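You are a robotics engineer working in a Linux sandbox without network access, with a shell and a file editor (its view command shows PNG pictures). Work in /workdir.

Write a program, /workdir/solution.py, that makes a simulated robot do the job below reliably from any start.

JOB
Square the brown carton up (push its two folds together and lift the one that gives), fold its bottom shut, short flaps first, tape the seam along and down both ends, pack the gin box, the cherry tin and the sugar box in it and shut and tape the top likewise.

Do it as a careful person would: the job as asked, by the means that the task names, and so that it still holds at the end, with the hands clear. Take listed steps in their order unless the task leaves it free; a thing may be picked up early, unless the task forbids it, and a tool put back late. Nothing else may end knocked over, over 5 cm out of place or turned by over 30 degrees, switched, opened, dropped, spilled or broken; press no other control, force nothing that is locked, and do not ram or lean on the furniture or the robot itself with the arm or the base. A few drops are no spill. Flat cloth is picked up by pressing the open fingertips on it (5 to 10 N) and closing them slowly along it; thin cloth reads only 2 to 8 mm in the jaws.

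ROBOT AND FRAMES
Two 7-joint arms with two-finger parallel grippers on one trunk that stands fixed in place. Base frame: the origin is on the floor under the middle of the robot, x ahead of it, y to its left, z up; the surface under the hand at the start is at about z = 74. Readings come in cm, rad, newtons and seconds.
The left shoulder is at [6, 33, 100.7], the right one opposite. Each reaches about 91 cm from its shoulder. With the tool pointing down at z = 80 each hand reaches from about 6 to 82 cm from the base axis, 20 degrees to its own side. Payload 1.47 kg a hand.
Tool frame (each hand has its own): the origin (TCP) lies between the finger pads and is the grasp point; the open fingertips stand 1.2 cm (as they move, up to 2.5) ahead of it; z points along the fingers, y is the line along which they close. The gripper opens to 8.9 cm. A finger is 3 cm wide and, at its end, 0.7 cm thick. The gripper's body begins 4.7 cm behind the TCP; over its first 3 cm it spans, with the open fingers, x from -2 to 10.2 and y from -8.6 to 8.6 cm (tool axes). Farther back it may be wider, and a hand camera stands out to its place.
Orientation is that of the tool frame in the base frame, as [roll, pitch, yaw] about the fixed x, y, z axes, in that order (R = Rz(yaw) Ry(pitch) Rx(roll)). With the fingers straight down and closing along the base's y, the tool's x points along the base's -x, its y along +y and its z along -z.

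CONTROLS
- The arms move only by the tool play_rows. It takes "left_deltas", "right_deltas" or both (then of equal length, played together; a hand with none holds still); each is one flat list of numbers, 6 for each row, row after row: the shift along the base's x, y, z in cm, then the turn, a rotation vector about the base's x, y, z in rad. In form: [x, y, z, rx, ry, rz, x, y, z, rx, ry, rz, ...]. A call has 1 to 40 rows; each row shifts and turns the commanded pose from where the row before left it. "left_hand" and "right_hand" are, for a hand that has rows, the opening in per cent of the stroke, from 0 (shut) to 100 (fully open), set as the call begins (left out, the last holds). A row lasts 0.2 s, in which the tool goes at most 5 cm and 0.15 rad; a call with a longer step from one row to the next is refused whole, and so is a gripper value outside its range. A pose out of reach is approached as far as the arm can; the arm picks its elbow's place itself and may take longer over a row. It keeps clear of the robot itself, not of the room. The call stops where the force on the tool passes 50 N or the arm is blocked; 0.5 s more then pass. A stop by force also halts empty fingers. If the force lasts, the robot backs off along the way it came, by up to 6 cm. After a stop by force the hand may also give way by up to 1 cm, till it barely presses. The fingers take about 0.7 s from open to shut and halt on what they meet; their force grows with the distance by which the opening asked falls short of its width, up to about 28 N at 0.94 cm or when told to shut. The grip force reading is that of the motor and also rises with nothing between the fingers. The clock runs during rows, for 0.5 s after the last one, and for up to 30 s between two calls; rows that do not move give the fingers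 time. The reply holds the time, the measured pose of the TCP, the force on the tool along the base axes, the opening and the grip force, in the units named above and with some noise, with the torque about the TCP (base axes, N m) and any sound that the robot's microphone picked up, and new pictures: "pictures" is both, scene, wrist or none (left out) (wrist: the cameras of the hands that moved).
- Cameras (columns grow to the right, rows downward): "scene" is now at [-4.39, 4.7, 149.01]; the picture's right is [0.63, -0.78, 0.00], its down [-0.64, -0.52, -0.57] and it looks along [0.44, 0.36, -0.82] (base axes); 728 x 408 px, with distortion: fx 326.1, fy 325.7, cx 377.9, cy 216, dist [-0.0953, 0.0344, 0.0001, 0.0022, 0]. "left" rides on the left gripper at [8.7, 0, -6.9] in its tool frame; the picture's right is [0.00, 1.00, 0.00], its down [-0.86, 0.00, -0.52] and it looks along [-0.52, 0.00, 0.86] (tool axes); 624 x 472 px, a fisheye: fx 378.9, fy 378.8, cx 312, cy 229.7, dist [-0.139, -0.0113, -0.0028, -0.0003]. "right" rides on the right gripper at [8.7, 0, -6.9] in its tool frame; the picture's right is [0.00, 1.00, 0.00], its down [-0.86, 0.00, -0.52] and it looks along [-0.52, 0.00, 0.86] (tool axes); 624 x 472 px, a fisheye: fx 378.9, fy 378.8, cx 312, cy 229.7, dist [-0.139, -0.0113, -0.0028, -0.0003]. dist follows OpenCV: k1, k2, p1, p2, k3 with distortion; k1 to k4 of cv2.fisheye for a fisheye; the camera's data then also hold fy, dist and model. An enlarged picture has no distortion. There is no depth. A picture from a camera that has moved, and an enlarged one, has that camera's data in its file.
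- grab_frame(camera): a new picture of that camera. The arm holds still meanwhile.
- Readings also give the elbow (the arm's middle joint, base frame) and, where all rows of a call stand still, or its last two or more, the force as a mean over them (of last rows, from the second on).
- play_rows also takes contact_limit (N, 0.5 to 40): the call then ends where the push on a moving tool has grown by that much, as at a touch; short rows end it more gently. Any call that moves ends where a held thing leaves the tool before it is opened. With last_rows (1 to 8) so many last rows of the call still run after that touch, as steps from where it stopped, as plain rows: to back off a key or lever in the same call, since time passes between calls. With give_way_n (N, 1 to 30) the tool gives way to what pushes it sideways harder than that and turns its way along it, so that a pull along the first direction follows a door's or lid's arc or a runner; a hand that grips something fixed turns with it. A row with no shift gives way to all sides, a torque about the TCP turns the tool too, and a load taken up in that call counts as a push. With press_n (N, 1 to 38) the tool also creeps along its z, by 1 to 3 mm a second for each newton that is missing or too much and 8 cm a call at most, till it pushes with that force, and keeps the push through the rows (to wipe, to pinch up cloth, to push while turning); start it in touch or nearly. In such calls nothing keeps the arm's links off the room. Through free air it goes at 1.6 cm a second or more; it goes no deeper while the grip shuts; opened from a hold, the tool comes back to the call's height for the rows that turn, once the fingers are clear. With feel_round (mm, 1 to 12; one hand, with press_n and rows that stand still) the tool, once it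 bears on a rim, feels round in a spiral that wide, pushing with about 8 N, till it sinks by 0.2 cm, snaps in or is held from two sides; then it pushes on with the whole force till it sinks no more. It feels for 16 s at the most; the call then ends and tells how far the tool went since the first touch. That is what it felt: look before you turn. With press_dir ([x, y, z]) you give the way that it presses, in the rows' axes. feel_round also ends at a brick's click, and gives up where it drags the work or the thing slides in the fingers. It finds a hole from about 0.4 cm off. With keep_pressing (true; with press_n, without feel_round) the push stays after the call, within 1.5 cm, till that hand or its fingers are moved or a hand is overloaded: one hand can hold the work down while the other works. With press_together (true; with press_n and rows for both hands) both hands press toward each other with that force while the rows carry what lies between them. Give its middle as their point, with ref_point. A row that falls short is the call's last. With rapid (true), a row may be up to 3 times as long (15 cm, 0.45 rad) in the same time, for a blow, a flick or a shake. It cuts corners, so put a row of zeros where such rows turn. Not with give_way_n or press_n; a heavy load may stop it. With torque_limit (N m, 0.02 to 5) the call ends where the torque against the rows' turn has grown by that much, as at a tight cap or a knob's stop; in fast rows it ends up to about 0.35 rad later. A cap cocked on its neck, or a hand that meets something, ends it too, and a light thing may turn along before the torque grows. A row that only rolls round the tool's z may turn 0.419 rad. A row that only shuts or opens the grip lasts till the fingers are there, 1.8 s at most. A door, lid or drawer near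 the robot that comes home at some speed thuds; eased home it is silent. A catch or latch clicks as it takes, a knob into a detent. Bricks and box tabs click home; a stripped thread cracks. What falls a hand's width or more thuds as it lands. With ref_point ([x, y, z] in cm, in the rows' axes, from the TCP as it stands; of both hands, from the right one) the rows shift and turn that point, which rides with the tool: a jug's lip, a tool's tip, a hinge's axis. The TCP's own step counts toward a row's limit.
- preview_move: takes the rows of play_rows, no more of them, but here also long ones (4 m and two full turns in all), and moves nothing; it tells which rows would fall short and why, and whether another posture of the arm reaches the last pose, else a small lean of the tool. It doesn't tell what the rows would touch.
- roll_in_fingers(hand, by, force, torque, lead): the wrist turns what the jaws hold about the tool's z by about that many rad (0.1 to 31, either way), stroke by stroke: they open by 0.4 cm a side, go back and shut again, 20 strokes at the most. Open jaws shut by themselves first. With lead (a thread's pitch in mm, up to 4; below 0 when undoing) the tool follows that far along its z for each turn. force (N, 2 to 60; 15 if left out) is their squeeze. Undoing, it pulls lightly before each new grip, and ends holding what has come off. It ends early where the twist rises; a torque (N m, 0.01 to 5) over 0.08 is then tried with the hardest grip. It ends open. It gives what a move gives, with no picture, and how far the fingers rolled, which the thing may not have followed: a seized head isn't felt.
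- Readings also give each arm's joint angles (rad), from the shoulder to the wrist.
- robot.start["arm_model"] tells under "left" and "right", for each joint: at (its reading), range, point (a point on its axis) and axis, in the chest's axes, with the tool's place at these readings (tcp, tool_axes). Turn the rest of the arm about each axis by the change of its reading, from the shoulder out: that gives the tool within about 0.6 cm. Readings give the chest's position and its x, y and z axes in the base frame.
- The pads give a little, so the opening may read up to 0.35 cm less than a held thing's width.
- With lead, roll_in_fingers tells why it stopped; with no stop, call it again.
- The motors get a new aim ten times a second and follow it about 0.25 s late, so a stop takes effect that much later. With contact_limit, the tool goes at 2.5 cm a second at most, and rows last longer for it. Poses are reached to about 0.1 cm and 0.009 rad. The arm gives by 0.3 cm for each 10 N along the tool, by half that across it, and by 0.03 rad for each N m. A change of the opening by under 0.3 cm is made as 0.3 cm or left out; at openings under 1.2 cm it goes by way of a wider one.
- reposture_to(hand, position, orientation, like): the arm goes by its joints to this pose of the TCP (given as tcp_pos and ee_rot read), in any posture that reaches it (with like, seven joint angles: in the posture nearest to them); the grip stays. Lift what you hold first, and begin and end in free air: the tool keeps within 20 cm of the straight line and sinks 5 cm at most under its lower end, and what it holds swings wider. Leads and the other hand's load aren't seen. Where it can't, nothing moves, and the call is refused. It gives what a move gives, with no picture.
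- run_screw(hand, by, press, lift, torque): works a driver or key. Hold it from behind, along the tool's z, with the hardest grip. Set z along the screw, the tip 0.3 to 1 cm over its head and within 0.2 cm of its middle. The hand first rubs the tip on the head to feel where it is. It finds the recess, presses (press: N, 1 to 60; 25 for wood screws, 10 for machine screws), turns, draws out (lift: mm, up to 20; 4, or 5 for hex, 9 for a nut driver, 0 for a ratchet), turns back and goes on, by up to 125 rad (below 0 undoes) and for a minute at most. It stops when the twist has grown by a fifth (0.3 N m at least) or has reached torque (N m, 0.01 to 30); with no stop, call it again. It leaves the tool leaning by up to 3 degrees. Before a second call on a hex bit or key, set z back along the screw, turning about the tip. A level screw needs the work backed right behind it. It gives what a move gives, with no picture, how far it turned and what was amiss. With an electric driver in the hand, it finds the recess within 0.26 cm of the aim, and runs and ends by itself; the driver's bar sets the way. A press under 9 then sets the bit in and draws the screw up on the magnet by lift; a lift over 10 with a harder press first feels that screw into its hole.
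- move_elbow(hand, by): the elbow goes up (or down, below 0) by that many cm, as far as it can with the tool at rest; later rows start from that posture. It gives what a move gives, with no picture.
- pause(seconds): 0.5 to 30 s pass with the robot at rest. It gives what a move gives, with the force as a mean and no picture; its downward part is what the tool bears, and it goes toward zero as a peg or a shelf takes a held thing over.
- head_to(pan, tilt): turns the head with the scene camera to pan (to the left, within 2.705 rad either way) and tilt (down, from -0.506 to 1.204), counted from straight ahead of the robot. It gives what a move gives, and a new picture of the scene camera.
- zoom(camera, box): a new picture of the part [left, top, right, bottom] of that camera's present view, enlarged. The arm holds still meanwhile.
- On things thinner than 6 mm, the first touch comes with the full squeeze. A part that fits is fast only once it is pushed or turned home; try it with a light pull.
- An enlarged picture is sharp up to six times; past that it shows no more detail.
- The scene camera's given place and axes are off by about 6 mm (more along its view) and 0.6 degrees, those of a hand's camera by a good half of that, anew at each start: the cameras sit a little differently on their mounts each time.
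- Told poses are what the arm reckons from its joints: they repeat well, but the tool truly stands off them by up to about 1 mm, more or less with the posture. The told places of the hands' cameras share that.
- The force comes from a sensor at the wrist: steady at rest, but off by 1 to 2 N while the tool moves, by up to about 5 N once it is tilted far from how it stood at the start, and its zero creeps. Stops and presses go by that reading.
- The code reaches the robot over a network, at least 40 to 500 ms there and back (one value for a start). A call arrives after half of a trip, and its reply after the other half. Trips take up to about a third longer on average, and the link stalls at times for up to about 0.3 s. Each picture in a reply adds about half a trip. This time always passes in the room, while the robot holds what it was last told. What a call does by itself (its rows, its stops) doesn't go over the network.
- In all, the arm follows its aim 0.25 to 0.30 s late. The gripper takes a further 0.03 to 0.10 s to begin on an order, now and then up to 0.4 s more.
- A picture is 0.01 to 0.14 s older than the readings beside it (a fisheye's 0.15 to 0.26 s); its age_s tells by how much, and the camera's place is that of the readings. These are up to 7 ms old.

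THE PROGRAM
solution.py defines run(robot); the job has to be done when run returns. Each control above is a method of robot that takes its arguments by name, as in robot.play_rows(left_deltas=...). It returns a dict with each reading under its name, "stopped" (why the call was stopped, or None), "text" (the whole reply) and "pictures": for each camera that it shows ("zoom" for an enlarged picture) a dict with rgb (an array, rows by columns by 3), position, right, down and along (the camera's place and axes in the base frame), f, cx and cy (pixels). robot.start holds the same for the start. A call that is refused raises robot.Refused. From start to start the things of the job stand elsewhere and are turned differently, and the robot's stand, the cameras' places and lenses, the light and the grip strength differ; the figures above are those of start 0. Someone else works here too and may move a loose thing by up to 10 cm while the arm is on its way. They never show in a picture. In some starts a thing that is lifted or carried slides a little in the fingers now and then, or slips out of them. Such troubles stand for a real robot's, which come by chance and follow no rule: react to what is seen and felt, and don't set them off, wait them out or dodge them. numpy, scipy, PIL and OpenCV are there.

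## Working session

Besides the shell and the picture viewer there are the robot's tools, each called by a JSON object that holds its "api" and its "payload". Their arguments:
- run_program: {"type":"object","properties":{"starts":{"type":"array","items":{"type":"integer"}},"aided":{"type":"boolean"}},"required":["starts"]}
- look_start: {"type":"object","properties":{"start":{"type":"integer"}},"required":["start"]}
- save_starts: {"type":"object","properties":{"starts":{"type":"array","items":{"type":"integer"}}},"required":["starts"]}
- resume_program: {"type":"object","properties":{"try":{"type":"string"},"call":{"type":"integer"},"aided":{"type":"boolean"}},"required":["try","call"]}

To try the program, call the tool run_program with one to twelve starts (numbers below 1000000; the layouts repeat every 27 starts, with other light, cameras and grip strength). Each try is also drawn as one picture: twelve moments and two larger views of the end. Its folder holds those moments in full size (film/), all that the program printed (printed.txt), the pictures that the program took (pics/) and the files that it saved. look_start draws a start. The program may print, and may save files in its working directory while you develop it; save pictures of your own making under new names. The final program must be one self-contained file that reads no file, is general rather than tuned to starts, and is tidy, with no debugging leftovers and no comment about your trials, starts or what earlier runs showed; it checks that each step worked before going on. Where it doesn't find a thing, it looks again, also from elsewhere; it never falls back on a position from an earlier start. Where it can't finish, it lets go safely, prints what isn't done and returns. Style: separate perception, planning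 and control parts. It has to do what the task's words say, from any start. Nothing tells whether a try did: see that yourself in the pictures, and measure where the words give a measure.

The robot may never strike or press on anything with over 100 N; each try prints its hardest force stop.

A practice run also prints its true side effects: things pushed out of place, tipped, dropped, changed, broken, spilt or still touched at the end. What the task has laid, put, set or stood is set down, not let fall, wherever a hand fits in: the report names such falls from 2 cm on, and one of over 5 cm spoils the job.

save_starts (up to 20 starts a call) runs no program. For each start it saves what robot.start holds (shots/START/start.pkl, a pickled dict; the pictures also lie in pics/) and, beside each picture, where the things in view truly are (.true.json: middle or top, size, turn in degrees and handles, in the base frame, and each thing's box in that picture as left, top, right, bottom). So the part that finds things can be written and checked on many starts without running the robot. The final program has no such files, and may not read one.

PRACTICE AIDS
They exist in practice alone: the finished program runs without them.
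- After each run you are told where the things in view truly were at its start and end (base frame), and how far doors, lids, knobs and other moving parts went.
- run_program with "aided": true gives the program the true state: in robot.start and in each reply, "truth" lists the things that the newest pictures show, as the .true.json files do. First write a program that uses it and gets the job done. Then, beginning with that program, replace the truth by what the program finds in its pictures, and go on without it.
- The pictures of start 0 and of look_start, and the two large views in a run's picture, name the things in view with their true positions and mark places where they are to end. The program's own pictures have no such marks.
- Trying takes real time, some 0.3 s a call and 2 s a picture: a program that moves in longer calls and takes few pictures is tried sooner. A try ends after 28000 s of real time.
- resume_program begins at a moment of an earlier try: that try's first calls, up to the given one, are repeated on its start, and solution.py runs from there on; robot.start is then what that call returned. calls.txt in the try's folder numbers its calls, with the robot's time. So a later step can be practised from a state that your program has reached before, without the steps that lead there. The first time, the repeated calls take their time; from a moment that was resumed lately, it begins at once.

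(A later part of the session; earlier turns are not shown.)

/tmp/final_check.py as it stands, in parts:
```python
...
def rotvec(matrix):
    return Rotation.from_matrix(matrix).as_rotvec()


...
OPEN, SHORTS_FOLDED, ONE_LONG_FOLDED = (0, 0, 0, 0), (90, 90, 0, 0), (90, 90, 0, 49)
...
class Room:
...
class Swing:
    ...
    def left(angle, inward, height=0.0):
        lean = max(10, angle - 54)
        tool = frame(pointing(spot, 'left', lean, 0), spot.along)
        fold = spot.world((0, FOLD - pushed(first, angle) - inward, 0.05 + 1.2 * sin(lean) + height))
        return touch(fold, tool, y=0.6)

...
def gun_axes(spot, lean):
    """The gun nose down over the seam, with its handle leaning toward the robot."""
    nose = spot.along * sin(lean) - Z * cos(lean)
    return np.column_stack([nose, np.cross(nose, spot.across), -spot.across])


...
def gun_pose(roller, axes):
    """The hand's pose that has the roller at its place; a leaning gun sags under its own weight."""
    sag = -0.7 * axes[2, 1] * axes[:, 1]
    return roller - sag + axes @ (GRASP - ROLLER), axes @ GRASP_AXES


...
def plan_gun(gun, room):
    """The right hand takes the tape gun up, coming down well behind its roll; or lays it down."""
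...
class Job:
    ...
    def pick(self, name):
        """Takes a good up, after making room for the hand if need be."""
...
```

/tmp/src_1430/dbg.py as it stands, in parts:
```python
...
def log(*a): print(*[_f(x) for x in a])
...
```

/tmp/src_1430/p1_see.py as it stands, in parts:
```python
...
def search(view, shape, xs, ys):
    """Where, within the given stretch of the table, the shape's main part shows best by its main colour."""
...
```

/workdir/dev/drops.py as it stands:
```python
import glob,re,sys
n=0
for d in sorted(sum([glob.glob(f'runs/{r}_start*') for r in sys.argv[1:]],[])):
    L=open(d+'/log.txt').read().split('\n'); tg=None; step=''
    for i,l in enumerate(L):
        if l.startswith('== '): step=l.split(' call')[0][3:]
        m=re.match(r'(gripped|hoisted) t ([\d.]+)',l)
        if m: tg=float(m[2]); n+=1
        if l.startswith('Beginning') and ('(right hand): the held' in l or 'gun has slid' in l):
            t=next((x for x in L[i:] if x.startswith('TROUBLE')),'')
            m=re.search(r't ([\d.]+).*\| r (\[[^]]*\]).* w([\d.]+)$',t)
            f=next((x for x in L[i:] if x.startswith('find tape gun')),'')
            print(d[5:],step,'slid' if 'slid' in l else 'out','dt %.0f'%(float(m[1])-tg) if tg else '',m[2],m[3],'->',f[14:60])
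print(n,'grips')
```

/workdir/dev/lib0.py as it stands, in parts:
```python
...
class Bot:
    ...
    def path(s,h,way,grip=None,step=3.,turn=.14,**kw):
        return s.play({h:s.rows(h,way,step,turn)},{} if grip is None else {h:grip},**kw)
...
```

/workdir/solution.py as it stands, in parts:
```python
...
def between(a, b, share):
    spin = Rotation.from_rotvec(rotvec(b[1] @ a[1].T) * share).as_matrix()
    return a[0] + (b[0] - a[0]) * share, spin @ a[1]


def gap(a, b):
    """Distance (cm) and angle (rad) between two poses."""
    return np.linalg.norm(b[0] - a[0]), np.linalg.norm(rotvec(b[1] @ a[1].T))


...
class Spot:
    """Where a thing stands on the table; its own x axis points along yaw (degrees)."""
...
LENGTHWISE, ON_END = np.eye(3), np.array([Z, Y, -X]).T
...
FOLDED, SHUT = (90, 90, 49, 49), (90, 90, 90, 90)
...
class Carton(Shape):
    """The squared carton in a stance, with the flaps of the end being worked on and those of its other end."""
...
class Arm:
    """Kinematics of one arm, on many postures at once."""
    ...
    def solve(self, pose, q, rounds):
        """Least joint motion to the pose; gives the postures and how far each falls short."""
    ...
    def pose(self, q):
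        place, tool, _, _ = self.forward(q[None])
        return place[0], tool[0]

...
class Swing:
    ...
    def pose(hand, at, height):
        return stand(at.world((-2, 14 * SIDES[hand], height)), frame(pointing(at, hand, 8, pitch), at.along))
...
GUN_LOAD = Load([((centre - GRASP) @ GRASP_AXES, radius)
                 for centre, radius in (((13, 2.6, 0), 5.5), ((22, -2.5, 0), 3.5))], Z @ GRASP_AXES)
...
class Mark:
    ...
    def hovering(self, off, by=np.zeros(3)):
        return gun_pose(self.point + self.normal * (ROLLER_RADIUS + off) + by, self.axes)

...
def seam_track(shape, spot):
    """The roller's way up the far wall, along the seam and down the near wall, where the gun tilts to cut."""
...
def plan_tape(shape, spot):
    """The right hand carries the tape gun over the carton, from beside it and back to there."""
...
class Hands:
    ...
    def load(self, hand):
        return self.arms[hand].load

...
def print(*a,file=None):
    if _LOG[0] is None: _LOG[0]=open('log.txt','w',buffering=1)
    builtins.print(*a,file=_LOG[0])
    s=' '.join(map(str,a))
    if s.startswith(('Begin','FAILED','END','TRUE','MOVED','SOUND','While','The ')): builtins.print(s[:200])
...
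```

```bash
cd /workdir; cat > dev/leave.py <<'EOF'
import sys,pickle,glob; sys.path.insert(0,'/workdir')
from solution import *
from builtins import print
st=pickle.load(open(sorted(glob.glob('/workdir/shots/*/start.pkl'))[0],'rb')); arm=Arm(st,'right'); arm.load=GUN_LOAD
shape=Carton(LENGTHWISE,SHUT,SHUT)
C={18:((45.9,14.1,14.1),[2.14,-0.52,-0.74,2.82,0.84,-0.49,1.33],[0.83,0.48,-0.74,1.3,1.12,1.51,1.33]),
0:((50,9,1.2),[1.48,-0.27,-0.15,2.8,0.66,-0.46,1.82],[0.88,0.28,-0.79,1.57,1.02,1.31,1.38]),
21:((50,6,1.2),[1.55,-0.39,-0.22,2.87,0.78,-0.46,1.67],[0.71,0.24,-0.65,1.58,0.96,1.33,1.36]),
22:((53.8,4.1,-3.3),[0.36,-0.42,0.79,2.52,2.38,0.05,0.24],[0.11,0.24,0.,1.55,0.82,1.22,1.45])}
def go(q,way,tag,every=False):
    q=np.array(q,float)[None]; out=[]
    for a,b in zip(way,way[1:]):
        d,an=gap(a,b); n=int(max(d/0.7,an/0.03))+1
        for k in range(1,n+1): q,s=arm.solve(between(a,b,k/n),q,3)
        out.append(q[0].copy())
    print(tag,*(out if every else out[-1:]),sep='\n     ' if every else ' ')
    return q[0]
if __name__=='__main__':
  for s,(sp,qc,qu) in C.items():
    spot=Spot(*sp); plan=plan_tape(shape,spot); tr=seam_track(shape,spot); tr['cut']=tr['cut'][:3]; last=tr['cut'][2]
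    print('#####',s,'real cut',np.array(qc))
    go(qu,plan['upright']['right']+plan['above']['right']+[m.hovering(0,Z*1.5) for ms in tr.values() for m in ms],'model cut')
    p0=arm.pose(np.array(qc))
    go(qc,[p0]+plan['leave']['right']+plan['slanted']['right'],'now',True)
    a=-spot.across
    for up,side,back in ((0,15,2.5),(4,15,2.5),(8,15,2.5),(12,15,2.5),(12,15,0)):
        go(qc,[p0,last.hovering(2.5),last.hovering(back,a*side+Z*up),plan['leave']['right'][-1],plan['slanted']['right'][0]],f'diag {up} {side} {back}',True) if up in (4,) else go(qc,[p0,last.hovering(2.5),last.hovering(back,a*side+Z*up),plan['leave']['right'][-1],plan['slanted']['right'][0]],f'diag {up} {side} {back}')
EOF
python3 dev/leave.py
```

```text
##### 18 real cut [ 2.14 -0.52 -0.74  2.82  0.84 -0.49  1.33]
model cut [ 2.21 -0.54 -0.78  2.81  0.91 -0.52  1.26]
now
     [ 2.23 -0.51 -0.75  2.88  0.82 -0.59  1.42]
     [ 2.05 -0.58 -0.44  2.43  1.96 -0.52  0.31]
     [ 2.18 -1.11 -0.84  2.26  2.05 -0.82 -0.45]
     [ 2.25 -1.11 -1.07  2.17  1.81 -0.64 -0.57]
diag 0 15 2.5 [ 1.08 -0.35 -0.47  2.4   1.4   0.39  0.32]
diag 4 15 2.5
     [ 2.23 -0.51 -0.75  2.88  0.82 -0.59  1.42]
     [ 1.85 -1.19 -0.5   2.83  2.01 -0.63 -0.03]
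     [ 2.19 -1.13 -0.84  2.26  2.03 -0.84 -0.43]
     [ 2.27 -1.14 -1.07  2.17  1.79 -0.66 -0.56]
diag 8 15 2.5 [ 2.28 -1.15 -1.06  2.17  1.77 -0.68 -0.55]
diag 12 15 2.5 [ 2.28 -1.16 -1.06  2.17  1.76 -0.69 -0.55]
diag 12 15 0 [ 2.27 -1.14 -1.07  2.17  1.79 -0.66 -0.56]
##### 0 real cut [ 1.48 -0.27 -0.15  2.8   0.66 -0.46  1.82]
model cut [ 1.59 -0.28 -0.25  2.8   0.72 -0.47  1.75]
now
     [ 1.51 -0.24 -0.1   2.84  0.71 -0.53  1.85]
     [ 1.48 -0.38 -0.    2.34  2.11 -0.43  0.39]
     [ 1.79 -0.87 -0.69  2.35  2.2  -0.61 -0.32]
     [ 1.78 -0.71 -0.93  2.32  1.97 -0.3  -0.37]
diag 0 15 2.5 [ 1.43 -0.59 -0.71  2.55  1.14 -0.06  0.58]
diag 4 15 2.5
     [ 1.51 -0.24 -0.1   2.84  0.71 -0.53  1.85]
     [ 0.81 -1.3   0.34  3.16  0.95  0.34  1.58]
     [ 0.73 -0.78 -0.07  2.73  0.84  0.35  1.24]
     [ 1.41 -0.57 -0.69  2.54  1.21 -0.04  0.52]
diag 8 15 2.5 [ 1.32 -0.53 -0.62  2.51  1.34  0.01  0.42]
diag 12 15 2.5 [ 1.25 -0.5  -0.56  2.5   1.41  0.05  0.38]
diag 12 15 0 [ 1.38 -0.56 -0.67  2.53  1.26 -0.03  0.48]
##### 21 real cut [ 1.55 -0.39 -0.22  2.87  0.78 -0.46  1.67]
model cut [ 1.66 -0.4  -0.31  2.87  0.83 -0.48  1.61]
now
     [ 1.61 -0.36 -0.19  2.92  0.78 -0.54  1.75]
     [ 1.58 -0.49 -0.09  2.43  2.08 -0.48  0.39]
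     [ 1.81 -1.01 -0.68  2.39  2.15 -0.71 -0.33]
     [ 1.82 -0.91 -0.94  2.35  1.88 -0.45 -0.39]
diag 0 15 2.5 [ 0.48 -0.46 -0.02  2.54  1.52  0.42  0.35]
diag 4 15 2.5
     [ 1.61 -0.36 -0.19  2.92  0.78 -0.54  1.75]
     [ 0.62 -1.6   0.34  3.16  0.95  0.66  1.53]
     [ 0.54 -0.85 -0.01  2.75  0.94  0.51  1.12]
     [ 0.88 -0.5  -0.34  2.55  1.41  0.25  0.38]
diag 8 15 2.5 [ 1.03 -0.54 -0.46  2.56  1.33  0.17  0.42]
diag 12 15 2.5 [ 1.03 -0.54 -0.47  2.56  1.33  0.17  0.42]
diag 12 15 0 [ 1.07 -0.55 -0.49  2.56  1.31  0.15  0.44]
##### 22 real cut [ 0.36 -0.42  0.79  2.52  2.38  0.05  0.24]
model cut [ 0.37 -0.42  0.78  2.52  2.39  0.06  0.22]
now
     [ 0.31 -0.49  0.9   2.56  2.5   0.08  0.21]
     [ 1.26 -0.41  0.06  2.33  2.3  -0.39  0.18]
     [ 1.66 -0.87 -0.71  2.33  2.3  -0.59 -0.46]
     [ 1.71 -0.75 -0.97  2.27  2.09 -0.32 -0.54]
diag 0 15 2.5 [ 1.79 -0.86 -0.97  2.33  1.82 -0.42 -0.3 ]
diag 4 15 2.5
     [ 0.31 -0.49  0.9   2.56  2.5   0.08  0.21]
     [ 1.42 -1.   -0.18  2.87  2.14 -0.47  0.17]
     [ 1.78 -0.96 -0.72  2.36  2.11 -0.69 -0.29]
     [ 1.78 -0.84 -0.97  2.32  1.84 -0.41 -0.32]
diag 8 15 2.5 [ 1.77 -0.83 -0.97  2.32  1.87 -0.39 -0.34]
diag 12 15 2.5 [ 1.76 -0.81 -0.97  2.31  1.9  -0.38 -0.37]
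diag 12 15 0 [ 1.77 -0.82 -0.97  2.32  1.87 -0.39 -0.35]
```

```bash
cd /workdir; for s in 18 0 21; do sed -n '/^spot/,$p' runs/082_start$s/log.txt | grep -E "repo|refus|swing" | cut -c1-250; done; grep -h -B1 -A2 "posture was refused" runs/079_start{105,76,81}/log.txt runs/072_start63/log.txt | cut -c1-220; grep -h "reposture" runs/082_start21/calls.txt | tail -5 | cut -c1-300
```

```text
  repo 25 right [ 0.04 -0.94 -0.02  2.18 -0.01  1.9  -0.24] -> [ 0.09 -0.1   0.7   2.58 -1.27  0.67  2.18] off 0.03 max 2.42 dt 9.9 clear 4.3 []
The gun has to swing [ 0.25 -0.41  0.53  2.54 -0.75  0.72  1.61]
  repo 40 right [ 0.25 -0.41  0.53  2.54 -0.75  0.72  1.61] -> [ 1.29 -0.4  -0.64  2.41  1.32  0.3   0.35] off 0.06 max 2.07 dt 4.2 clear 5.2 []
  repo 25 right [ 0.04 -0.94 -0.01  2.18 -0.01  1.9  -0.24] -> [-0.08 -0.48  0.36  2.35 -0.8   1.19  0.96] off 0.01 max 1.19 dt 7.2 clear 26.0 []
  repo 26 right [-0.08 -0.48  0.36  2.35 -0.8   1.19  0.96] -> [-0.07 -0.03  0.61  2.53 -1.58  0.48  2.16] off 0.12 max 1.20 dt 2.1 clear 4.6 []
The gun has to swing [ 0.12 -0.36  0.44  2.54 -0.84  0.48  1.43]
  repo 43 right [ 0.12 -0.36  0.44  2.54 -0.84  0.48  1.43] -> [ 1.44 -0.59 -0.72  2.56  1.09 -0.07  0.62] off 0.04 max 1.93 dt 4.4 clear 5.8 []
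The gun has to swing [ 1.46 -0.56 -0.67  2.39  2.23 -0.13 -0.49]
The posture was refused right [ 1.46 -0.56 -0.67  2.39  2.23 -0.13 -0.49] [ 0.6  -0.32 -0.03  2.52 -1.08  0.6   1.58]
The gun has to swing [ 2.32  0.06 -1.39  2.23  2.15 -0.76 -1.35]
The posture was refused right [ 2.32  0.06 -1.39  2.23  2.15 -0.76 -1.35] [ 1.45 -0.6  -0.73  2.57  1.05 -0.08  0.66]
  repo 25 right [ 0.04 -0.94 -0.02  2.18 -0.01  1.9  -0.24] -> [ 0.02  0.01  0.33  2.88  0.13 -0.54 -0.05] off 0.06 max 2.44 dt 8.5 clear 10.3 []
The gun has to swing [ 0.22 -0.47  0.07  2.81 -0.03  0.02  0.08]
  repo 41 right [ 0.22 -0.47  0.07  2.81 -0.03  0.02  0.08] -> [ 1.12 -0.56 -0.54  2.56  1.28  0.12  0.46] off 0.05 max 1.31 dt 4.0 clear 5.8 []
The gun has to swing [ 1.78 -0.69 -0.92  2.55  1.66 -0.85 -1.64]
The posture was refused right [ 1.78 -0.69 -0.92  2.55  1.66 -0.85 -1.64] [ 1.17 -0.58 -0.57  2.57  1.23  0.09  0.49]
== 20 park call 421 t 856.5
The posture was refused right [ 2.56 -0.75 -1.84  2.42  1.18 -1.17 -0.92] [-0.04 -0.94  0.02  2.18  0.01  1.9  -0.29]
preview right hand would fall short: row 1 (row 1: joint 6, 7 at its end (1 is at the shoulder); short by 1.3 cm and 0.035 rad; another posture of the arm reaches the last pose)
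The robot chooses
--
The gun has to swing [ 0.69 -0.45 -0.26  2.37  1.07  0.37  0.76]
The posture was refused right [ 0.69 -0.45 -0.26  2.37  1.07  0.37  0.76] [ 0.11 -0.15  0.07  2.46  0.93  0.08 -0.98]
  slip h [-0.02 -0.05 -0.14] about v -1.2 about w -0.1
laid t 402.3 | l [22.98, 32.01, 115.97] F[0.1, 0.2, 0.1] w0.0 | r [68.55, -28.16, 77.18] F[-0.6, -0.6, -1.7] w2.18
--
The gun has to swing [ 1.94 -0.89 -0.98  2.34  1.73 -0.47 -0.23]
The posture was refused right [ 1.94 -0.89 -0.98  2.34  1.73 -0.47 -0.23] [ 0.54 -0.31  0.04  2.52 -1.06  0.58  1.57]
  slip h [ 0.16 -0.02 -0.11] about v -1.2 about w -0.6
laid t 770.1 | l [23.01, 31.97, 116.0] F[0.4, 0.1, 0.0] w0.0 | r [48.11, -13.16, 76.93] F[2.8, 2.6, -1.3] w2.2
--
choose [7.54]
The posture was refused left [-1.97 -0.57  1.72  1.68  0.58  1.4  -0.7 ] [ 0.54  0.19 -0.02  1.7   0.    1.26 -0.32]
carton (52.1 4.7 -0.2) -> (53.6 5.0 1.1) q0.96 h0.16 k0.98 err 1.27 0.75 z79.2 yaw 2.3
  in hand [ 0.08 -0.04 -0.36] yaw 0.36 tilt 3
13 26.0 s reposture_to
16 32.2 s reposture_to
19 37.3 s reposture_to
25 45.8 s reposture_to
41 67.3 s reposture_to
```

```bash
cd /workdir; cat > dev/leave2.py <<'EOF'
import sys,pickle,glob,re; sys.path.insert(0,'/workdir'); sys.path.insert(0,'/workdir/dev')
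from leave import *
S=[]
for f in sorted(glob.glob('/workdir/runs/0[67][0-9]_*/log.txt')):
    if int(f.split('/')[-2][:3]) not in (69,70,72,79): continue
    L=open(f).read().split('\n'); home=None; k=0
    for i,l in enumerate(L):
        if l.startswith('== '): k=int(l.split()[1])
        m=re.match(r'\s+tape gun \(([-\d. ]+)\)',l)
        if m: home=tuple(map(float,m[1].split()))
        m=re.match(r'room ([\d.]+) ([\d.]+) \(([-\d. ]+)\)',l)
        if m: room=(float(m[1]),float(m[2]),tuple(map(float,m[3].split())))
        if l.startswith('weights'):
            q=np.array(l.split('[')[-1].strip(' ]').split(),float)
            for l2 in L[i:i+12]:
                m=re.match(r'carton \([-\d. ]+\) -> \(([-\d. ]+)\)',l2)
                if m: S.append(dict(run=f.split('/')[-2],k=k,q=q,spot=tuple(map(float,m[1].split())),home=home,room=room)); break
def run_(q,way):
    q=np.array(q,float)[None]
    for a,b in zip(way,way[1:]):
        d,an=gap(a,b); n=int(max(d/1.5,an/0.06))+1
        for k in range(1,n+1): q,s=arm.solve(between(a,b,k/n),q,2)
    return q[0]
for s in S:
    sh=Carton(LENGTHWISE,SHUT,OPEN if s['k']==6 else SHUT); spot=Spot(*s['spot']); plan=plan_tape(sh,spot); tr=seam_track(sh,spot); tr['cut']=tr['cut'][:3]
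    s['cut']=run_(s['q'],[arm.pose(s['q'])]+plan['above']['right']+[m.hovering(0) for ms in tr.values() for m in ms])
pickle.dump(S,open('/tmp/leaveS.pkl','wb')); print(len(S))
for s in sorted(S,key=lambda s:(s['k'],s['spot'][0]))[::3]: print(s['run'],s['k'],s['spot'],s['home'],s['q'],s['cut'])
EOF
time python3 dev/leave2.py
```

```text
90
079_start99 6 (46.1, 10.9, -1.8) None [ 0.95  0.07 -0.72  1.59  0.82  1.25  1.61] [ 0.64 -0.52  0.56  2.72 -0.14 -0.09  2.74]
070_start59 6 (50.2, 5.6, 0.2) None [ 0.48  0.23 -0.42  1.37  0.88  1.44  1.51] [ 0.95 -0.59  0.27  2.82  0.62 -0.09  1.89]
070_start58 6 (50.4, 5.4, 0.7) None [-0.18  0.24  0.39  1.36  0.68  1.35  1.6 ] [ 0.54 -0.69  0.67  2.69  1.46  0.17  1.21]
069_start50 6 (50.5, 5.7, 0.5) None [ 0.63  0.27 -0.62  1.35  0.95  1.48  1.49] [ 0.98 -0.59  0.19  2.83  0.42 -0.1   2.03]
079_start75 6 (50.5, 6.0, -0.6) None [ 0.17  0.23 -0.02  1.34  0.78  1.38  1.58] [ 0.87 -0.55  0.41  2.74  0.97 -0.08  1.62]
070_start51 6 (50.7, 6.1, 0.8) None [ 0.76  0.31 -0.8   1.32  1.01  1.52  1.48] [ 0.99 -0.58  0.13  2.83  0.22 -0.11  2.17]
079_start105 6 (50.7, 6.1, 0.7) None [ 0.74  0.32 -0.8   1.31  1.02  1.53  1.48] [ 0.99 -0.58  0.13  2.83  0.21 -0.11  2.18]
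069_start48 6 (50.8, 5.9, -0.6) None [ 0.25  0.24 -0.12  1.36  0.81  1.39  1.55] [ 0.9  -0.55  0.36  2.76  0.87 -0.09  1.69]
069_start47 6 (50.9, 6.2, 0.7) None [ 0.73  0.3  -0.75  1.34  1.    1.5   1.48] [ 0.99 -0.57  0.14  2.83  0.26 -0.11  2.13]
079_start77 6 (50.9, 6.3, 0.7) None [ 0.63  0.3  -0.62  1.31  0.96  1.49  1.5 ] [ 0.99 -0.56  0.17  2.82  0.39 -0.11  2.03]
072_start65 6 (51.0, 5.7, -0.6) None [ 0.68  0.3  -0.69  1.32  0.98  1.5   1.5 ] [ 0.94 -0.57  0.2   2.82  0.29 -0.11  2.14]
072_start63 6 (53.8, 4.1, -4.4) None [0.01 0.25 0.11 1.33 0.74 1.36 1.61] [ 0.8  -0.48  0.41  2.69  1.01 -0.11  1.56]
070_start61 6 (54.0, 3.5, -5.2) None [ 0.17  0.25 -0.1   1.33  0.8   1.38  1.58] [ 0.81 -0.5   0.37  2.73  0.81 -0.12  1.75]
079_start76 6 (54.5, 3.8, -6.1) None [-0.02  0.26  0.14  1.33  0.74  1.33  1.62] [ 0.74 -0.46  0.46  2.68  0.96 -0.12  1.63]
069_start41 6 (59.8, -1.4, -15.4) None [-0.43  0.2   0.49  1.46  0.66  1.2   1.7 ] [ 0.4  -0.39  0.68  2.58  1.08 -0.12  1.58]
072_start69 6 (61.0, -2.3, -17.4) None [-0.02  0.21 -0.01  1.39  0.76  1.27  1.67] [ 0.37 -0.38  0.61  2.63  0.57 -0.15  2.04]
072_start72 18 (46.4, 14.0, 15.4) None [ 0.89  0.54 -0.87  1.28  1.21  1.57  1.3 ] [ 2.35 -0.64 -0.95  2.82  0.88 -0.59  1.16]
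069_start48 18 (50.1, 5.7, 2.3) None [ 0.67  0.26 -0.62  1.55  0.96  1.35  1.34] [ 2.09 -0.48 -0.72  2.88  0.89 -0.63  1.44]
069_start40 18 (50.2, 5.9, 2.1) None [ 0.86  0.28 -0.84  1.57  1.03  1.38  1.32] [ 1.92 -0.42 -0.59  2.89  0.78 -0.57  1.57]
070_start58 18 (50.2, 5.6, 2.0) None [-0.09  0.2   0.28  1.6   0.76  1.21  1.44] [ 0.37 -0.58  0.86  2.67  2.25  0.2   0.44]
072_start74 18 (50.2, 6.2, 2.4) None [ 0.84  0.28 -0.82  1.57  1.01  1.38  1.33] [ 2.   -0.43 -0.66  2.88  0.81 -0.59  1.53]
079_start105 18 (50.3, 6.1, 1.8) None [ 0.84  0.27 -0.82  1.58  1.01  1.36  1.34] [ 1.98 -0.41 -0.64  2.88  0.81 -0.59  1.55]
070_start60 18 (50.4, 5.9, 1.9) None [ 2.23 -0.59 -1.71  1.64  0.13  1.    1.8 ] [ 0.91 -0.35  0.11  2.96 -0.09 -0.46  2.39]
079_start78 18 (50.4, 5.8, 2.1) None [ 0.79  0.27 -0.76  1.57  1.    1.36  1.32] [ 2.06 -0.46 -0.71  2.88  0.86 -0.62  1.46]
070_start55 18 (50.5, 6.0, 2.0) None [ 0.84  0.26 -0.81  1.59  1.    1.35  1.33] [ 2.02 -0.43 -0.68  2.87  0.83 -0.6   1.51]
069_start47 18 (50.9, 5.8, 2.1) None [ 0.84  0.31 -0.85  1.54  1.05  1.4   1.31] [ 1.98 -0.44 -0.67  2.88  0.79 -0.58  1.53]
069_start49 18 (53.3, 4.1, -2.5) None [0.1  0.21 0.01 1.59 0.81 1.21 1.44] [ 0.35 -0.42  0.78  2.55  2.5   0.1   0.1 ]
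072_start63 18 (53.5, 4.3, -3.0) None [ 0.81  0.29 -0.84  1.56  1.03  1.35  1.35] [ 2.02 -0.35 -0.74  2.82  0.8  -0.6   1.58]
072_start68 18 (58.6, -0.6, -8.3) None [-0.13  0.27  0.17  1.51  0.77  1.2   1.48] [ 0.17 -0.38  0.82  2.52  2.44  0.12  0.12]
070_start62 18 (59.8, -2.3, -11.3) None [ 0.63  0.38 -0.85  1.47  1.09  1.4   1.36] [ 2.13 -0.39 -0.99  2.75  0.86 -0.65  1.45]
real	0m4.395s
user	0m4.495s
sys	0m0.060s
```

```bash
cd /workdir; grep -m2 -n "gun (" runs/079_start99/log.txt; sed -i 's/m=re.match(r.\\s+tape gun \\(/m=re.match(r'"'"'\\s+[a-z ]*gun \\(/' dev/leave2.py; grep -n "gun" dev/leave2.py; grep -n "^GUN\b\|^GUN =" src/p1_see.py; grep -A6 -m1 '^room' runs/079_start99/log.txt | cut -c1-150
```

```text
78:sight tape gun (38.1 -9.2 -18.4) (38.0 -9.1 -18.4) 0.93 0.05
122:sight tape gun (38.1 -9.2 -18.4) (38.1 -9.0 -18.0) 0.93 0.05
9:        m=re.match(r'\s+[a-z ]*gun \(([-\d. ]+)\)',l)
140:GUN, ROLL = 'tape gun', np.array([12.95, 2.57, 0.35])    # places on the gun count from its handle's middle
room 18.25 61.75 (66.4 16.9 1.0) fix [-0.03  0.04 -0.26 -0.   -0.    0.  ] [ 0.02 -0.43 -0.25  0.01  0.    0.  ] [ 0.03 -0.1   0.12  0.    0.    0.  ]
  gin box (58.9 54.5 3.0) err 0.27 0.07 1.97
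  sugar box (28.6 46.5 5.9) err -0.06 0.15 -0.11
  cherry tin (39.1 51.7 -0.4) err -0.01 0.16 -0.39
carton (37.5 16.4 -2.4) -> (37.5 16.4 -2.4) None 
== 1 square call 23 t 40.8
flat (37.5 16.4 -2.4) (48.0 23.4 -2.4)
```

```bash
cd /workdir; sed -i "s/m=re.match(r'\\\\s+\[a-z \]\*gun \\\\((\[-\\\\d. \]+)\\\\)',l)/m=home is None and re.match(r'sight tape gun \\\\(([-\\\\d. ]+)\\\\)',l)/" dev/leave2.py; sed -n 9p dev/leave2.py; python3 dev/leave2.py | head -3
cat > dev/leave3.py <<'EOF'
import sys,pickle,itertools; sys.path.insert(0,'/workdir'); sys.path.insert(0,'/workdir/dev')
from leave import *
S=pickle.load(open('/tmp/leaveS.pkl','rb'))
for s in S:
    s['sh']=Carton(LENGTHWISE,SHUT,OPEN if s['k']==6 else SHUT); s['sp']=Spot(*s['spot']); s['plan']=plan_tape(s['sh'],s['sp']); s['last']=seam_track(s['sh'],s['sp'])['cut'][2]
    s['rm']=Room(s['room'][0],s['room'][1],Spot(*s['room'][2])); s['gun']=plan_gun(Spot(*s['home']),s['rm'])
def P(f): L=[f(s) for s in S]; return np.array([p[0] for p in L]),np.array([p[1] for p in L])
def vrun(q,way):
    worst=np.zeros(len(q)); lim=np.full(len(q),9.); Q=[]
    for a,b in zip(way,way[1:]):
        rv=rotvec(b[1]@a[1].transpose(0,2,1)); n=int(max(np.linalg.norm(b[0]-a[0],axis=1).max()/2,np.linalg.norm(rv,axis=1).max()/0.08))+1
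        for k in range(1,n+1):
            q,sh=arm.solve((a[0]+(b[0]-a[0])*k/n,Rotation.from_rotvec(rv*k/n).as_matrix()@a[1]),q,2); worst=np.maximum(worst,sh); lim=np.minimum(lim,np.minimum(q-arm.low,arm.high-q).min(1))
        Q.append(q)
    return Q,worst,lim
q0=np.array([s['cut'] for s in S]); p0=P(lambda s:s['last'].hovering(0))
def W(f,a,u,l): return P(lambda s:gun_pose(s['last'].point+s['last'].normal*(3.6-f)+Z*u-s['sp'].across*a,gun_axes(s['sp'],l)))
SL=P(lambda s:s['plan']['slanted']['right'][0]); UP=P(lambda s:s['plan']['upright']['right'][0]); HI=P(lambda s:s['gun']['over']['right'][0]); DN=P(lambda s:s['gun']['down']['right'][0])
def ev(tag,mid,end=None,show=True):
    Q,w,lim=vrun(q0,[p0]+mid+[HI,DN,HI]); q=Q[-1]; bad=(q[:,0]>1.2)|(w>1)|(lim<0.05)
    if show: print(tag,'bad',bad.sum(),'flipped',(q[:,0]>1.2).sum(),'lim',(lim<0.05).sum(),'minlim %.2f'%lim.min(),'j1 max %.2f'%q[:,0].max(),'j6 %.2f..%.2f'%(q[:,5].min(),q[:,5].max()))
    return bad.sum(),Q,lim
if __name__=='__main__':
    ev('now',[W(0,0,0,39),W(0,0,11,39),W(12.5,15,12,39),SL])
    R=[]
    for l1,u,f in itertools.product((39,50,58),(8,11),(0,3)):
      for f2,a2,l2 in itertools.product((12,25),(0,15),(39,50,62)):
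        b,Q,lim=ev('',[W(0,0,0,39),W(f,0,u,l1),W(f2,a2,max(u,10),l2),SL],show=False); R.append((b,-lim.min(),l1,u,f,f2,a2,l2))
    for r in sorted(R)[:25]: print(r)
EOF
time python3 dev/leave3.py
```

```text
        m=home is None and re.match(r'sight tape gun \(([-\d. ]+)\)',l)
90
079_start99 6 (46.1, 10.9, -1.8) (38.1, -9.2, -18.4) [ 0.95  0.07 -0.72  1.59  0.82  1.25  1.61] [ 0.64 -0.52  0.56  2.72 -0.14 -0.09  2.74]
070_start59 6 (50.2, 5.6, 0.2) (57.4, -24.8, -17.3) [ 0.48  0.23 -0.42  1.37  0.88  1.44  1.51] [ 0.95 -0.59  0.27  2.82  0.62 -0.09  1.89]
now bad 44 flipped 40 lim 5 minlim 0.00 j1 max 2.93 j6 -1.66..0.87
(np.int64(7), np.float64(-0.0), 39, 8, 0, 25, 15, 62)
(np.int64(7), np.float64(-0.0), 50, 11, 0, 25, 0, 50)
(np.int64(8), np.float64(-0.0), 50, 11, 3, 25, 0, 50)
(np.int64(9), np.float64(-0.08311106010031732), 39, 8, 0, 12, 0, 50)
(np.int64(9), np.float64(-0.0), 39, 8, 3, 25, 15, 62)
(np.int64(9), np.float64(-0.0), 58, 8, 3, 25, 0, 39)
(np.int64(10), np.float64(-0.14439752759352098), 58, 11, 3, 25, 0, 39)
(np.int64(10), np.float64(-0.02189333985582076), 50, 8, 0, 12, 0, 50)
(np.int64(10), np.float64(-0.0), 50, 8, 3, 25, 0, 39)
(np.int64(10), np.float64(-0.0), 58, 11, 3, 12, 0, 50)
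(np.int64(11), np.float64(-0.08407701031897474), 50, 8, 3, 12, 0, 50)
(np.int64(11), np.float64(-0.0), 39, 11, 0, 25, 0, 50)
(np.int64(11), np.float64(-0.0), 50, 8, 0, 25, 15, 50)
(np.int64(11), np.float64(-0.0), 58, 8, 0, 12, 0, 50)
(np.int64(11), np.float64(-0.0), 58, 8, 0, 25, 15, 50)
(np.int64(11), np.float64(-0.0), 58, 8, 3, 12, 0, 50)
(np.int64(12), np.float64(-0.0), 39, 8, 0, 25, 0, 50)
(np.int64(12), np.float64(-0.0), 39, 8, 3, 25, 0, 50)
(np.int64(12), np.float64(-0.0), 39, 11, 0, 12, 0, 50)
(np.int64(12), np.float64(-0.0), 50, 8, 3, 25, 15, 50)
(np.int64(12), np.float64(-0.0), 50, 11, 0, 25, 15, 62)
(np.int64(12), np.float64(-0.0), 58, 8, 0, 25, 0, 39)
(np.int64(13), np.float64(-0.0), 50, 11, 0, 12, 0, 50)
(np.int64(13), np.float64(-0.0), 58, 8, 3, 25, 15, 39)
(np.int64(13), np.float64(-0.0), 58, 11, 0, 12, 0, 50)
real	0m24.096s
user	0m22.158s
sys	0m0.080s
```

```bash
cd /workdir; cat > dev/leave4.py <<'EOF'
from leave3 import *
V=[];M=[];E=[]
for l1,u in itertools.product((39,50,58),(10.5,)):
  for f2,a2,l2 in itertools.product((0,12,25),(0,8,15),(39,50,62)):
    b,Q,lim=ev('',[W(0,0,0,39),W(0,0,u,l1),W(f2,a2,u+0.5,l2),SL],show=False); V.append((l1,f2,a2,l2)); q=Q[-1]
    M.append((q[:,0]<1.2)&(lim>0.12)); E.append(q)
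M=np.array(M); left=np.ones(len(S),bool); pick=[]
for k in range(6):
    i=np.argmax((M&left).sum(1)); pick.append(i); left&=~M[i]; print(V[i],M[i].sum(),'left',left.sum())
for j in np.where(left)[0]: print(S[j]['run'],S[j]['k'],S[j]['spot'],S[j]['cut'],E[pick[0]][j])
print('counts',np.sort(M.sum(0)))
for j in np.where(~M[pick[0]])[0]: print(S[j]['run'],S[j]['k'],S[j]['spot'],S[j]['cut'],E[pick[0]][j],M[:,j].sum())
for v,m in sorted(zip(V,M.sum(1)),key=lambda x:-x[1])[:14]: print(v,m)
EOF
cd dev; time python3 leave4.py
```

```text
(39, 12, 0, 50) 85 left 5
(39, 0, 0, 39) 50 left 1
(39, 0, 0, 62) 74 left 0
(39, 0, 0, 39) 50 left 0
(39, 0, 0, 39) 50 left 0
(39, 0, 0, 39) 50 left 0
counts [15 20 23 23 23 24 24 24 24 25 25 25 25 26 26 26 26 26 26 26 27 27 28 28 28 29 29 30 30 31 31 36 36 37 37 38 39 40 43 44 44 44 44 45 47 50 53 53 54 54 57 59 60 60 61 64 67 67 68 68 68 68 69 69 69 70
 70 70 70 70 70 70 70 71 71 72 72 72 72 72 72 73 73 74 74 74 77 78 78 78]
069_start39 6 (50.8, 5.8, -0.5) [ 0.94 -0.57  0.12  2.83 -0.04 -0.11  2.4 ] [ 0.82 -0.36 -0.61  2.53 -1.3   0.4   1.38] 25
069_start43 18 (50.5, 6.1, 2.4) [ 0.94 -0.34  0.07  2.95 -0.11 -0.46  2.38] [ 1.42 -0.29 -1.06  2.35 -1.35  0.57  1.52] 27
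069_start44 6 (50.7, 6.0, -0.2) [ 0.95 -0.56  0.21  2.82  0.37 -0.11  2.09] [ 0.43 -0.27 -0.3   2.55 -1.07  0.13  1.06] 44
072_start74 6 (50.7, 6.1, -0.2) [ 0.94 -0.56  0.17  2.83  0.17 -0.11  2.24] [ 0.79 -0.21 -0.65  2.43 -1.21  0.24  1.24] 44
079_start99 18 (46.0, 14.0, 15.0) [ 1.19 -0.34  0.05  2.55  2.52  0.07 -0.24] [ 2.92 -0.81 -1.53  2.19  1.62 -1.66 -0.88] 15
(39, 12, 0, 50) 85
(39, 25, 0, 50) 85
(39, 25, 15, 62) 85
(50, 25, 8, 50) 85
(58, 25, 0, 39) 84
(50, 25, 0, 50) 83
(50, 12, 0, 50) 81
(50, 0, 0, 62) 80
(58, 12, 0, 50) 80
(58, 25, 8, 50) 80
(58, 0, 0, 62) 79
(50, 25, 15, 62) 77
(58, 25, 15, 50) 77
(39, 25, 8, 50) 76
real	0m16.618s
user	0m14.534s
sys	0m0.104s
```

```bash
cd /workdir; python3 dev/drops.py 069 070 072 079 2>&1 | cut -c1-210 | head -70
```

```text
069_start44 18 tape out dt 3 [55.01, -22.33, 92.24] 0.0 -> (50.1 -26.3 9.3) 0.7 True False
070_start52 7 return_gun out dt 126 [68.27, -25.72, 90.2] 0.0 -> (64.5 -29.0 8.7) 0.7 True False
070_start61 18 tape slid dt 33 [69.13, 2.93, 108.69] 2.68 -> (64.6 -30.0 0.0) 0.92 False False
072_start63 6 tape out dt 3 [68.59, -29.71, 96.88] 0.0 -> (60.1 -35.3 2.3) 0.92 False False False
072_start63 6 tape out dt 2 [67.61, -27.33, 86.57] 0.0 -> 
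072_start71 6 tape out dt 3 [53.99, -22.23, 97.5] 0.0 -> (49.5 -27.4 -4.4) 0.85 True False False
079_start76 19 return_gun out dt 109 [68.6, -28.24, 86.86] 0.0 -> (69.8 -34.9 22.8) 0.96  
079_start77 7 return_gun out dt 105 [59.81, -22.13, 86.78] 0.0 -> (51.7 -26.9 23.0) 0.65 upturned 
079_start77 7 return_gun out dt 4 [59.66, -22.85, 112.64] 0.0 -> (55.0 -8.1 -121.7) 0.93  
079_start77 7 return_gun out dt 189 [62.54, -3.92, 105.86] 0.0 -> (63.8 -3.2 93.2) 0.4  
079_start80 7 return_gun out dt 110 [52.05, -23.2, 98.7] 0.0 -> (46.5 -20.0 -35.2) 0.78  
079_start80 7 return_gun out dt 7 [48.72, -9.35, 114.84] 0.0 -> (79.2 15.9 -138.3) 0.49  on side
98 grips
```

```bash
cd /workdir; for s in 77 80; do echo "### $s"; grep -nE "^(== (6|7|18|19)|Begin|FAILED|find|hoist|lay out|shove|gripped|laid|sight tape|STOP|missed|  gun|at t|stood|lying)" runs/079_start$s/log.txt | cut -c1-170 | sed 's/| l \[[^|]*|/|/' | tail -n +2 | head -75; done
```

```text
### 77
50:at t 120.1 | r [47.54, -10.0, 87.89] F[-0.6, 0.2, 1.1] w5.02
75:== 6 tape call 107 t 192.7
81:sight tape gun (55.6 -21.4 -6.1) (55.5 -21.8 -5.6) 0.96 0.05
82:gripped t 219.0 | r [59.77, -22.2, 76.84] F[-0.3, -0.2, 2.1] w2.21
125:== 7 return_gun call 187 t 314.9
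127:STOP stopped in row 6 (right hand): the held thing left the tool; the commanded pose is now the measured one
128:at t 324.1 | r [59.81, -22.13, 86.78] F[-0.1, -0.3, 0.3] w0.0
129:Beginning a step anew: a move did not get to its end: stopped in row 6 (right hand): the held thing left the tool; the commanded pose is now the measured one.
141:sight tape gun (55.6 -21.4 -6.1) (52.6 -21.5 -18.1) 0.0 1.0
142:find tape gun (51.7 -26.9 23.0) 0.65 upturned 
144:hoist (51.7 -26.9 23.0)
146:hoisted t 360.7 | r [48.71, -28.14, 112.13] F[0.2, 0.4, -4.2] w2.21
147:  gun ([50.7, -29.1, 97.4], 24.0, 105, [[47.9, -28.5, 106.5]])
150:Beginning a step anew: a move did not get to its end: stopped (right hand): the held thing left the tool; the commanded pose is now the measured one.
162:sight tape gun (55.6 -21.4 -6.1) (52.8 -22.3 -18.1) 0.0 1.0
163:find tape gun (55.0 -8.1 -121.7) 0.93  
165:hoist (55.0 -8.1 -121.7)
167:STOP stopped in row 22 (right hand): the force on the tool changed by as much as was asked; the commanded pose now lies on the row's line, as far along as the tool go
168:at t 388.1 | r [56.1, -6.29, 79.36] F[-1.8, 0.1, 1.4] w5.48
169:Beginning a step anew: something is in the way of a hand.
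182:sight tape gun (55.0 -8.1 -121.7) (52.1 -8.7 -133.7) 0.0 1.0
183:find tape gun (55.0 -8.1 -121.7) 0.93  
185:hoist (55.0 -8.1 -121.7)
187:STOP stopped in row 22 (right hand): the force on the tool changed by as much as was asked; the commanded pose now lies on the row's line, as far along as the tool go
188:at t 416.4 | r [56.04, -6.21, 79.44] F[-2.2, -0.3, 2.6] w5.48
189:Beginning a step anew: something is in the way of a hand.
202:sight tape gun (55.0 -8.1 -121.7) (52.1 -8.7 -133.7) 0.0 1.0
203:find tape gun (55.0 -8.1 -121.7) 0.93  
205:shove (55.0 -8.1 -121.7) [9.   0.16 0.  ] (8, 0)
206:  gun None
208:STOP stopped in row 4 (right hand): the force on the tool changed by as much as was asked; the commanded pose now lies on the row's line, as far along as the tool got
209:at t 442.4 | r [48.26, -19.5, 81.98] F[0.1, 0.5, 0.7] w0.0
220:shoved t 449.1 | r [57.21, -19.16, 81.97] F[-3.7, 0.4, 8.6] w0.0
221:  gun ([60.7, -16.4, 76.9], -120.0, 0, [[63.9, -7.5, 76.9]])
223:find tape gun (63.8 -7.4 -118.4) 0.91  
225:hoist (63.8 -7.4 -118.4)
227:STOP stopped in row 23 (right hand): the force on the tool changed by as much as was asked; the commanded pose now lies on the row's line, as far along as the tool go
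228:at t 479.3 | r [64.83, -5.5, 79.44] F[-1.1, 0.3, 1.0] w5.48
229:Beginning a step anew: something is in the way of a hand.
241:sight tape gun (63.8 -7.4 -118.4) (60.9 -8.2 -130.4) 0.0 1.0
242:find tape gun (63.8 -7.4 -118.2) 0.91  
244:shove (63.8 -7.4 -118.2) [ 5.63 -0.02  0.  ] (8, 0)
245:  gun None
247:STOP stopped in row 4 (right hand): the force on the tool changed by as much as was asked; the commanded pose now lies on the row's line, as far along as the tool got
248:at t 507.8 | r [57.64, -19.13, 81.98] F[0.1, 0.3, 0.5] w0.0
257:shoved t 513.5 | r [63.3, -19.25, 81.97] F[-3.0, -0.4, 8.1] w0.0
258:  gun ([66.3, -16.1, 76.9], -111.0, 0, [[68.1, -6.7, 76.9]])
260:find tape gun (68.0 -6.7 -110.2) 0.89  
262:hoist (68.0 -6.7 -110.2)
264:STOP stopped in row 15 (right hand): the held thing left the tool; the commanded pose is now the measured one
265:at t 549.4 | r [62.54, -3.92, 105.86] F[0.1, 0.3, 0.3] w0.0
266:Beginning a step anew: a move did not get to its end: stopped in row 15 (right hand): the held thing left the tool; the commanded pose is now the measured one.
278:sight tape gun (68.0 -6.7 -110.2) (65.1 -7.6 -122.2) 0.0 1.0
279:find tape gun (63.8 -3.2 93.2) 0.4  
281:find tape gun (64.4 -2.6 102.0) 0.48  on side
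283:find tape gun (62.7 -10.8 -167.7) 0.34 upturned 
295:FAILED in 7 return_gun
### 80
83:sight tape gun (47.8 -23.4 -1.7) (47.5 -23.3 -1.7) 0.9 0.05
84:gripped t 231.4 | r [51.91, -23.56, 77.0] F[-0.9, 0.8, 0.4] w2.18
90:STOP stopped in row 1 (left hand): the held thing left the tool; the commanded pose is now the measured one
91:at t 255.0 | r [61.48, -8.99, 119.09] F[-0.7, -0.5, -4.3] w2.18
129:== 7 return_gun call 186 t 334.3
131:STOP stopped in row 17 (right hand): the held thing left the tool; the commanded pose is now the measured one
132:at t 341.2 | r [52.05, -23.2, 98.7] F[-0.2, -0.4, -1.1] w0.0
133:Beginning a step anew: a move did not get to its end: stopped in row 17 (right hand): the held thing left the tool; the commanded pose is now the measured one.
145:sight tape gun (47.8 -23.4 -1.7) (49.0 -26.0 -13.7) 0.0 1.0
146:find tape gun (46.5 -20.0 -35.2) 0.78  
148:sight tape gun (46.5 -20.0 -35.2) (45.6 -19.4 -35.3) 0.79 0.06
150:sight tape gun (45.6 -19.4 -35.3) (45.6 -19.3 -35.8) 0.79 0.05
151:missed with 2.74
152:Beginning a step anew: the tape gun is not between the fingers.
164:sight tape gun (45.6 -19.3 -35.8) (48.1 -19.7 -47.8) 0.0 1.0
165:find tape gun (45.7 -20.7 -22.9) 0.93  
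167:sight tape gun (45.7 -20.7 -22.9) (45.4 -20.6 -22.8) 0.91 0.05
169:sight tape gun (45.4 -20.6 -22.8) (45.4 -20.6 -22.8) 0.91 0.05
170:gripped t 408.1 | r [49.48, -22.24, 76.88] F[0.2, -1.0, 0.2] w2.18
172:STOP stopped in row 16 (right hand): the held thing left the tool; the commanded pose is now the measured one
173:at t 415.3 | r [48.72, -9.35, 114.84] F[-0.9, -0.7, -1.6] w0.0
174:Beginning a step anew: a move did not get to its end: stopped in row 16 (right hand): the held thing left the tool; the commanded pose is now the measured one.
186:sight tape gun (47.8 -23.4 -1.7) (49.7 -25.7 -13.7) 0.0 1.0
187:find tape gun (79.2 15.9 -138.3) 0.49  on side
189:find tape gun (82.8 -81.8 133.8) 0.0 upturned 
191:find tape gun (79.9 17.5 -119.8) 0.79  
193:Beginning a step anew: there is no getting at the handle of the tape gun.
205:sight tape gun (79.9 17.5 -119.8) (76.9 17.1 -131.8) 0.0 1.0
206:find tape gun (79.1 15.8 -139.4) 0.48  on side
208:Beginning a step anew: the right arm has no posture for its next move.
219:sight tape gun (79.9 17.5 -119.8) (76.9 17.1 -131.8) 0.0 1.0
220:find tape gun (79.1 15.9 -139.3) 0.48  on side
222:Beginning a step anew: the right arm has no posture for its next move.
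233:sight tape gun (79.9 17.5 -119.8) (76.9 17.1 -131.8) 0.0 1.0
234:find tape gun (79.2 16.0 -138.7) 0.49  on side
248:FAILED in 7 return_gun
```

```bash
cd /workdir; python3 - <<'EOF'
import json,glob,re
import numpy as np
seen={}
for f in sorted(glob.glob('runs/0[5-8]*_start*/pics/*.true.json'))[:0]: pass
fs=glob.glob('runs/*/pics/*.true.json')+glob.glob('shots/*/pics/*.true.json')+glob.glob('shots/*/*.true.json'); print(len(fs))
for f in fs:
    s=int(re.search(r'(?:start|shots/)(\d+)',f)[1])%27
    try: T=json.load(open(f))
    except: continue
    T=T if isinstance(T,list) else T.get('things',T)
    for t in T:
        if not isinstance(t,dict): continue
        n=t['name']
        if not n.startswith(('brown','gin','cherry','sugar','leaflet')): seen.setdefault(s,{}).setdefault(n,(t.get('centre'),t.get('size'),t.get('yaw')))
for s in sorted(seen): print(s,seen[s])
EOF
grep -n "RIGHT_SIDE_UP\|ON_SIDE\|UPTURNED" src/p1_see.py; sed -n 138,175p src/p1_see.py
```

```text
90
0 {'red tape gun': ([53.2, -12.4, 76.9], [30.7, 12.5, 5.8], -11.0)}
1 {'red tape gun': ([61.9, -24.2, 76.9], [30.7, 12.5, 5.8], 0.0)}
2 {'red tape gun': ([61.3, -26.1, 76.9], [30.7, 12.5, 5.8], 5.0)}
4 {'red tape gun': ([62.7, -20.4, 76.9], [30.7, 12.5, 5.8], 10.0)}
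5 {'red tape gun': ([66.6, -25.7, 76.9], [30.7, 12.5, 5.8], -17.0)}
6 {'red tape gun': ([58.2, -27.5, 76.9], [30.7, 12.5, 5.8], 11.0)}
8 {'red tape gun': ([67.2, -24.7, 76.9], [30.7, 12.5, 5.8], -9.0)}
10 {'red tape gun': ([61.7, -21.8, 76.9], [30.7, 12.5, 5.8], -2.0)}
12 {'red tape gun': ([58.4, -22.8, 76.9], [30.7, 12.5, 5.8], -7.0)}
13 {'red tape gun': ([61.7, -21.8, 76.9], [30.7, 12.5, 5.8], -2.0)}
14 {'red tape gun': ([69.9, -20.8, 76.9], [30.7, 12.5, 5.8], 13.0)}
16 {'red tape gun': ([61.6, -19.0, 76.9], [30.7, 12.5, 5.8], -10.0)}
17 {'red tape gun': ([58.6, -20.3, 76.9], [30.7, 12.5, 5.8], 3.0)}
18 {'red tape gun': ([47.4, -10.4, 76.9], [30.7, 12.5, 5.8], -19.0)}
19 {'red tape gun': ([65.2, -22.7, 76.9], [30.7, 12.5, 5.8], -12.0)}
20 {'red tape gun': ([61.7, -21.8, 76.9], [30.7, 12.5, 5.8], -2.0)}
21 {'red tape gun': ([52.9, -17.4, 76.9], [30.7, 12.5, 5.8], 14.0)}
22 {'red tape gun': ([72.5, -25.6, 76.9], [30.7, 12.5, 5.8], 15.0)}
23 {'red tape gun': ([65.0, -20.9, 76.9], [30.7, 12.5, 5.8], -6.0)}
24 {'red tape gun': ([58.4, -21.5, 76.9], [30.7, 12.5, 5.8], -11.0)}
25 {'red tape gun': ([73.2, -24.2, 76.9], [30.7, 12.5, 5.8], -4.0)}
26 {'red tape gun': ([56.7, -21.8, 76.9], [30.7, 12.5, 5.8], -2.0)}
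143:RIGHT_SIDE_UP = Gun(np.eye(3), 2.9, GUN_PARTS)
144:ON_SIDE = Gun(turn(Y, -7) @ turn(X, 90), 1.8, GUN_PARTS)    # standing on its handle and its roller
146:UPTURNED = Gun(turn(X, 180), 2.8, [GUN_PARTS[0][GUN_PARTS[0][:, 1] > 3.3], block((11.6, 2.0, 3.0), (-0.4, 0, 0))])
151:    GUN: RIGHT_SIDE_UP,
328:    return -(axes @ hub_offset(view, gun.world(Z * RIGHT_SIDE_UP.height), axes)) @ view.axes[:, 2]
407:        return max((fit(view, shape, spot, 3, 10) for shape in (SHAPES[GUN], UPTURNED) for spot in on_table),
CARD, TAPE, RED = (18, 48, 0.24, 0.85), (20, 45, 0.56, 2), (-20, 14, 0.4, 2)
GOODS = {'gin box': (12.5, 5.5, 3.4), 'sugar box': (8.5, 5.0, 3.5), 'cherry tin': (5.6, 5.6, 4.0)}
GUN, ROLL = 'tape gun', np.array([12.95, 2.57, 0.35])    # places on the gun count from its handle's middle
HUB, HUB_RADIUS = np.array([12.7, 2.57, 2.75]), 3.63     # the top of the roll's hub
GUN_PARTS = [drum(5.3, 4.8, ROLL), block((13, 2.0, 3.0), (0.3, 0, 0))]
RIGHT_SIDE_UP = Gun(np.eye(3), 2.9, GUN_PARTS)
ON_SIDE = Gun(turn(Y, -7) @ turn(X, 90), 1.8, GUN_PARTS)    # standing on its handle and its roller
# On the gun's wrong side, a steel plate hides all but the handle and a segment of the roll.
UPTURNED = Gun(turn(X, 180), 2.8, [GUN_PARTS[0][GUN_PARTS[0][:, 1] > 3.3], block((11.6, 2.0, 3.0), (-0.4, 0, 0))])
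SHAPES = {
    'gin box': Shape([block(GOODS['gin box'], Z * 1.7)], [(80, 190, 0.09, 2), (42, 84, 0.2, 2)]),
    'sugar box': Shape([block(GOODS['sugar box'], Z * 1.75)], [(205, 250, 0.2, 2)]),
    'cherry tin': Shape([drum(2.8, 4.0, Z * 2)], [(-35, 20, 0.18, 2), (14, 45, 0.3, 2)], 1),
    GUN: RIGHT_SIDE_UP,
}

FOLD, WALL = 20.0, 16.0                           # from the flat carton's middle to each fold; a short wall's length
LONG, SHORT, FLAP, SKIN = 12.2, 8.2, 8.0, 0.18    # middle to the end and side walls, a flap, half the card
SHORT_HINGE, LONG_HINGE = 4.7, 5.1                # from the carton's middle toward an open end
# Where the carton's long axis, short axis and the end being worked on point, as seen from its spot.
LYING, CROSSWISE = np.array([Y, -Z, -X]).T, np.array([Y, -X, Z]).T
LENGTHWISE, ON_END = np.eye(3), np.array([Z, Y, -X]).T
# How far an end's flaps are bent inward: the left and the right short one, the left and the right long one.
OPEN, SHORTS_FOLDED, ONE_LONG_FOLDED = (0, 0, 0, 0), (90, 90, 0, 0), (90, 90, 0, 49)
FOLDED, SHUT = (90, 90, 49, 49), (90, 90, 90, 90)


class Sleeve(Shape):
    """The carton before it is square, with its short walls raised by the angle. Its spot is where it would lie flat."""

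    def __init__(self, angle):
        rise = WALL * np.array([0, -cos(angle), sin(angle)])
        wall = block((26.1, 2 * FOLD - WALL, 0.35), (0, WALL / 2, 0.28))
        super().__init__([np.vstack([wall, wall + rise])], [CARD])
        self.angle = angle


FLAT = Sleeve(2)
```

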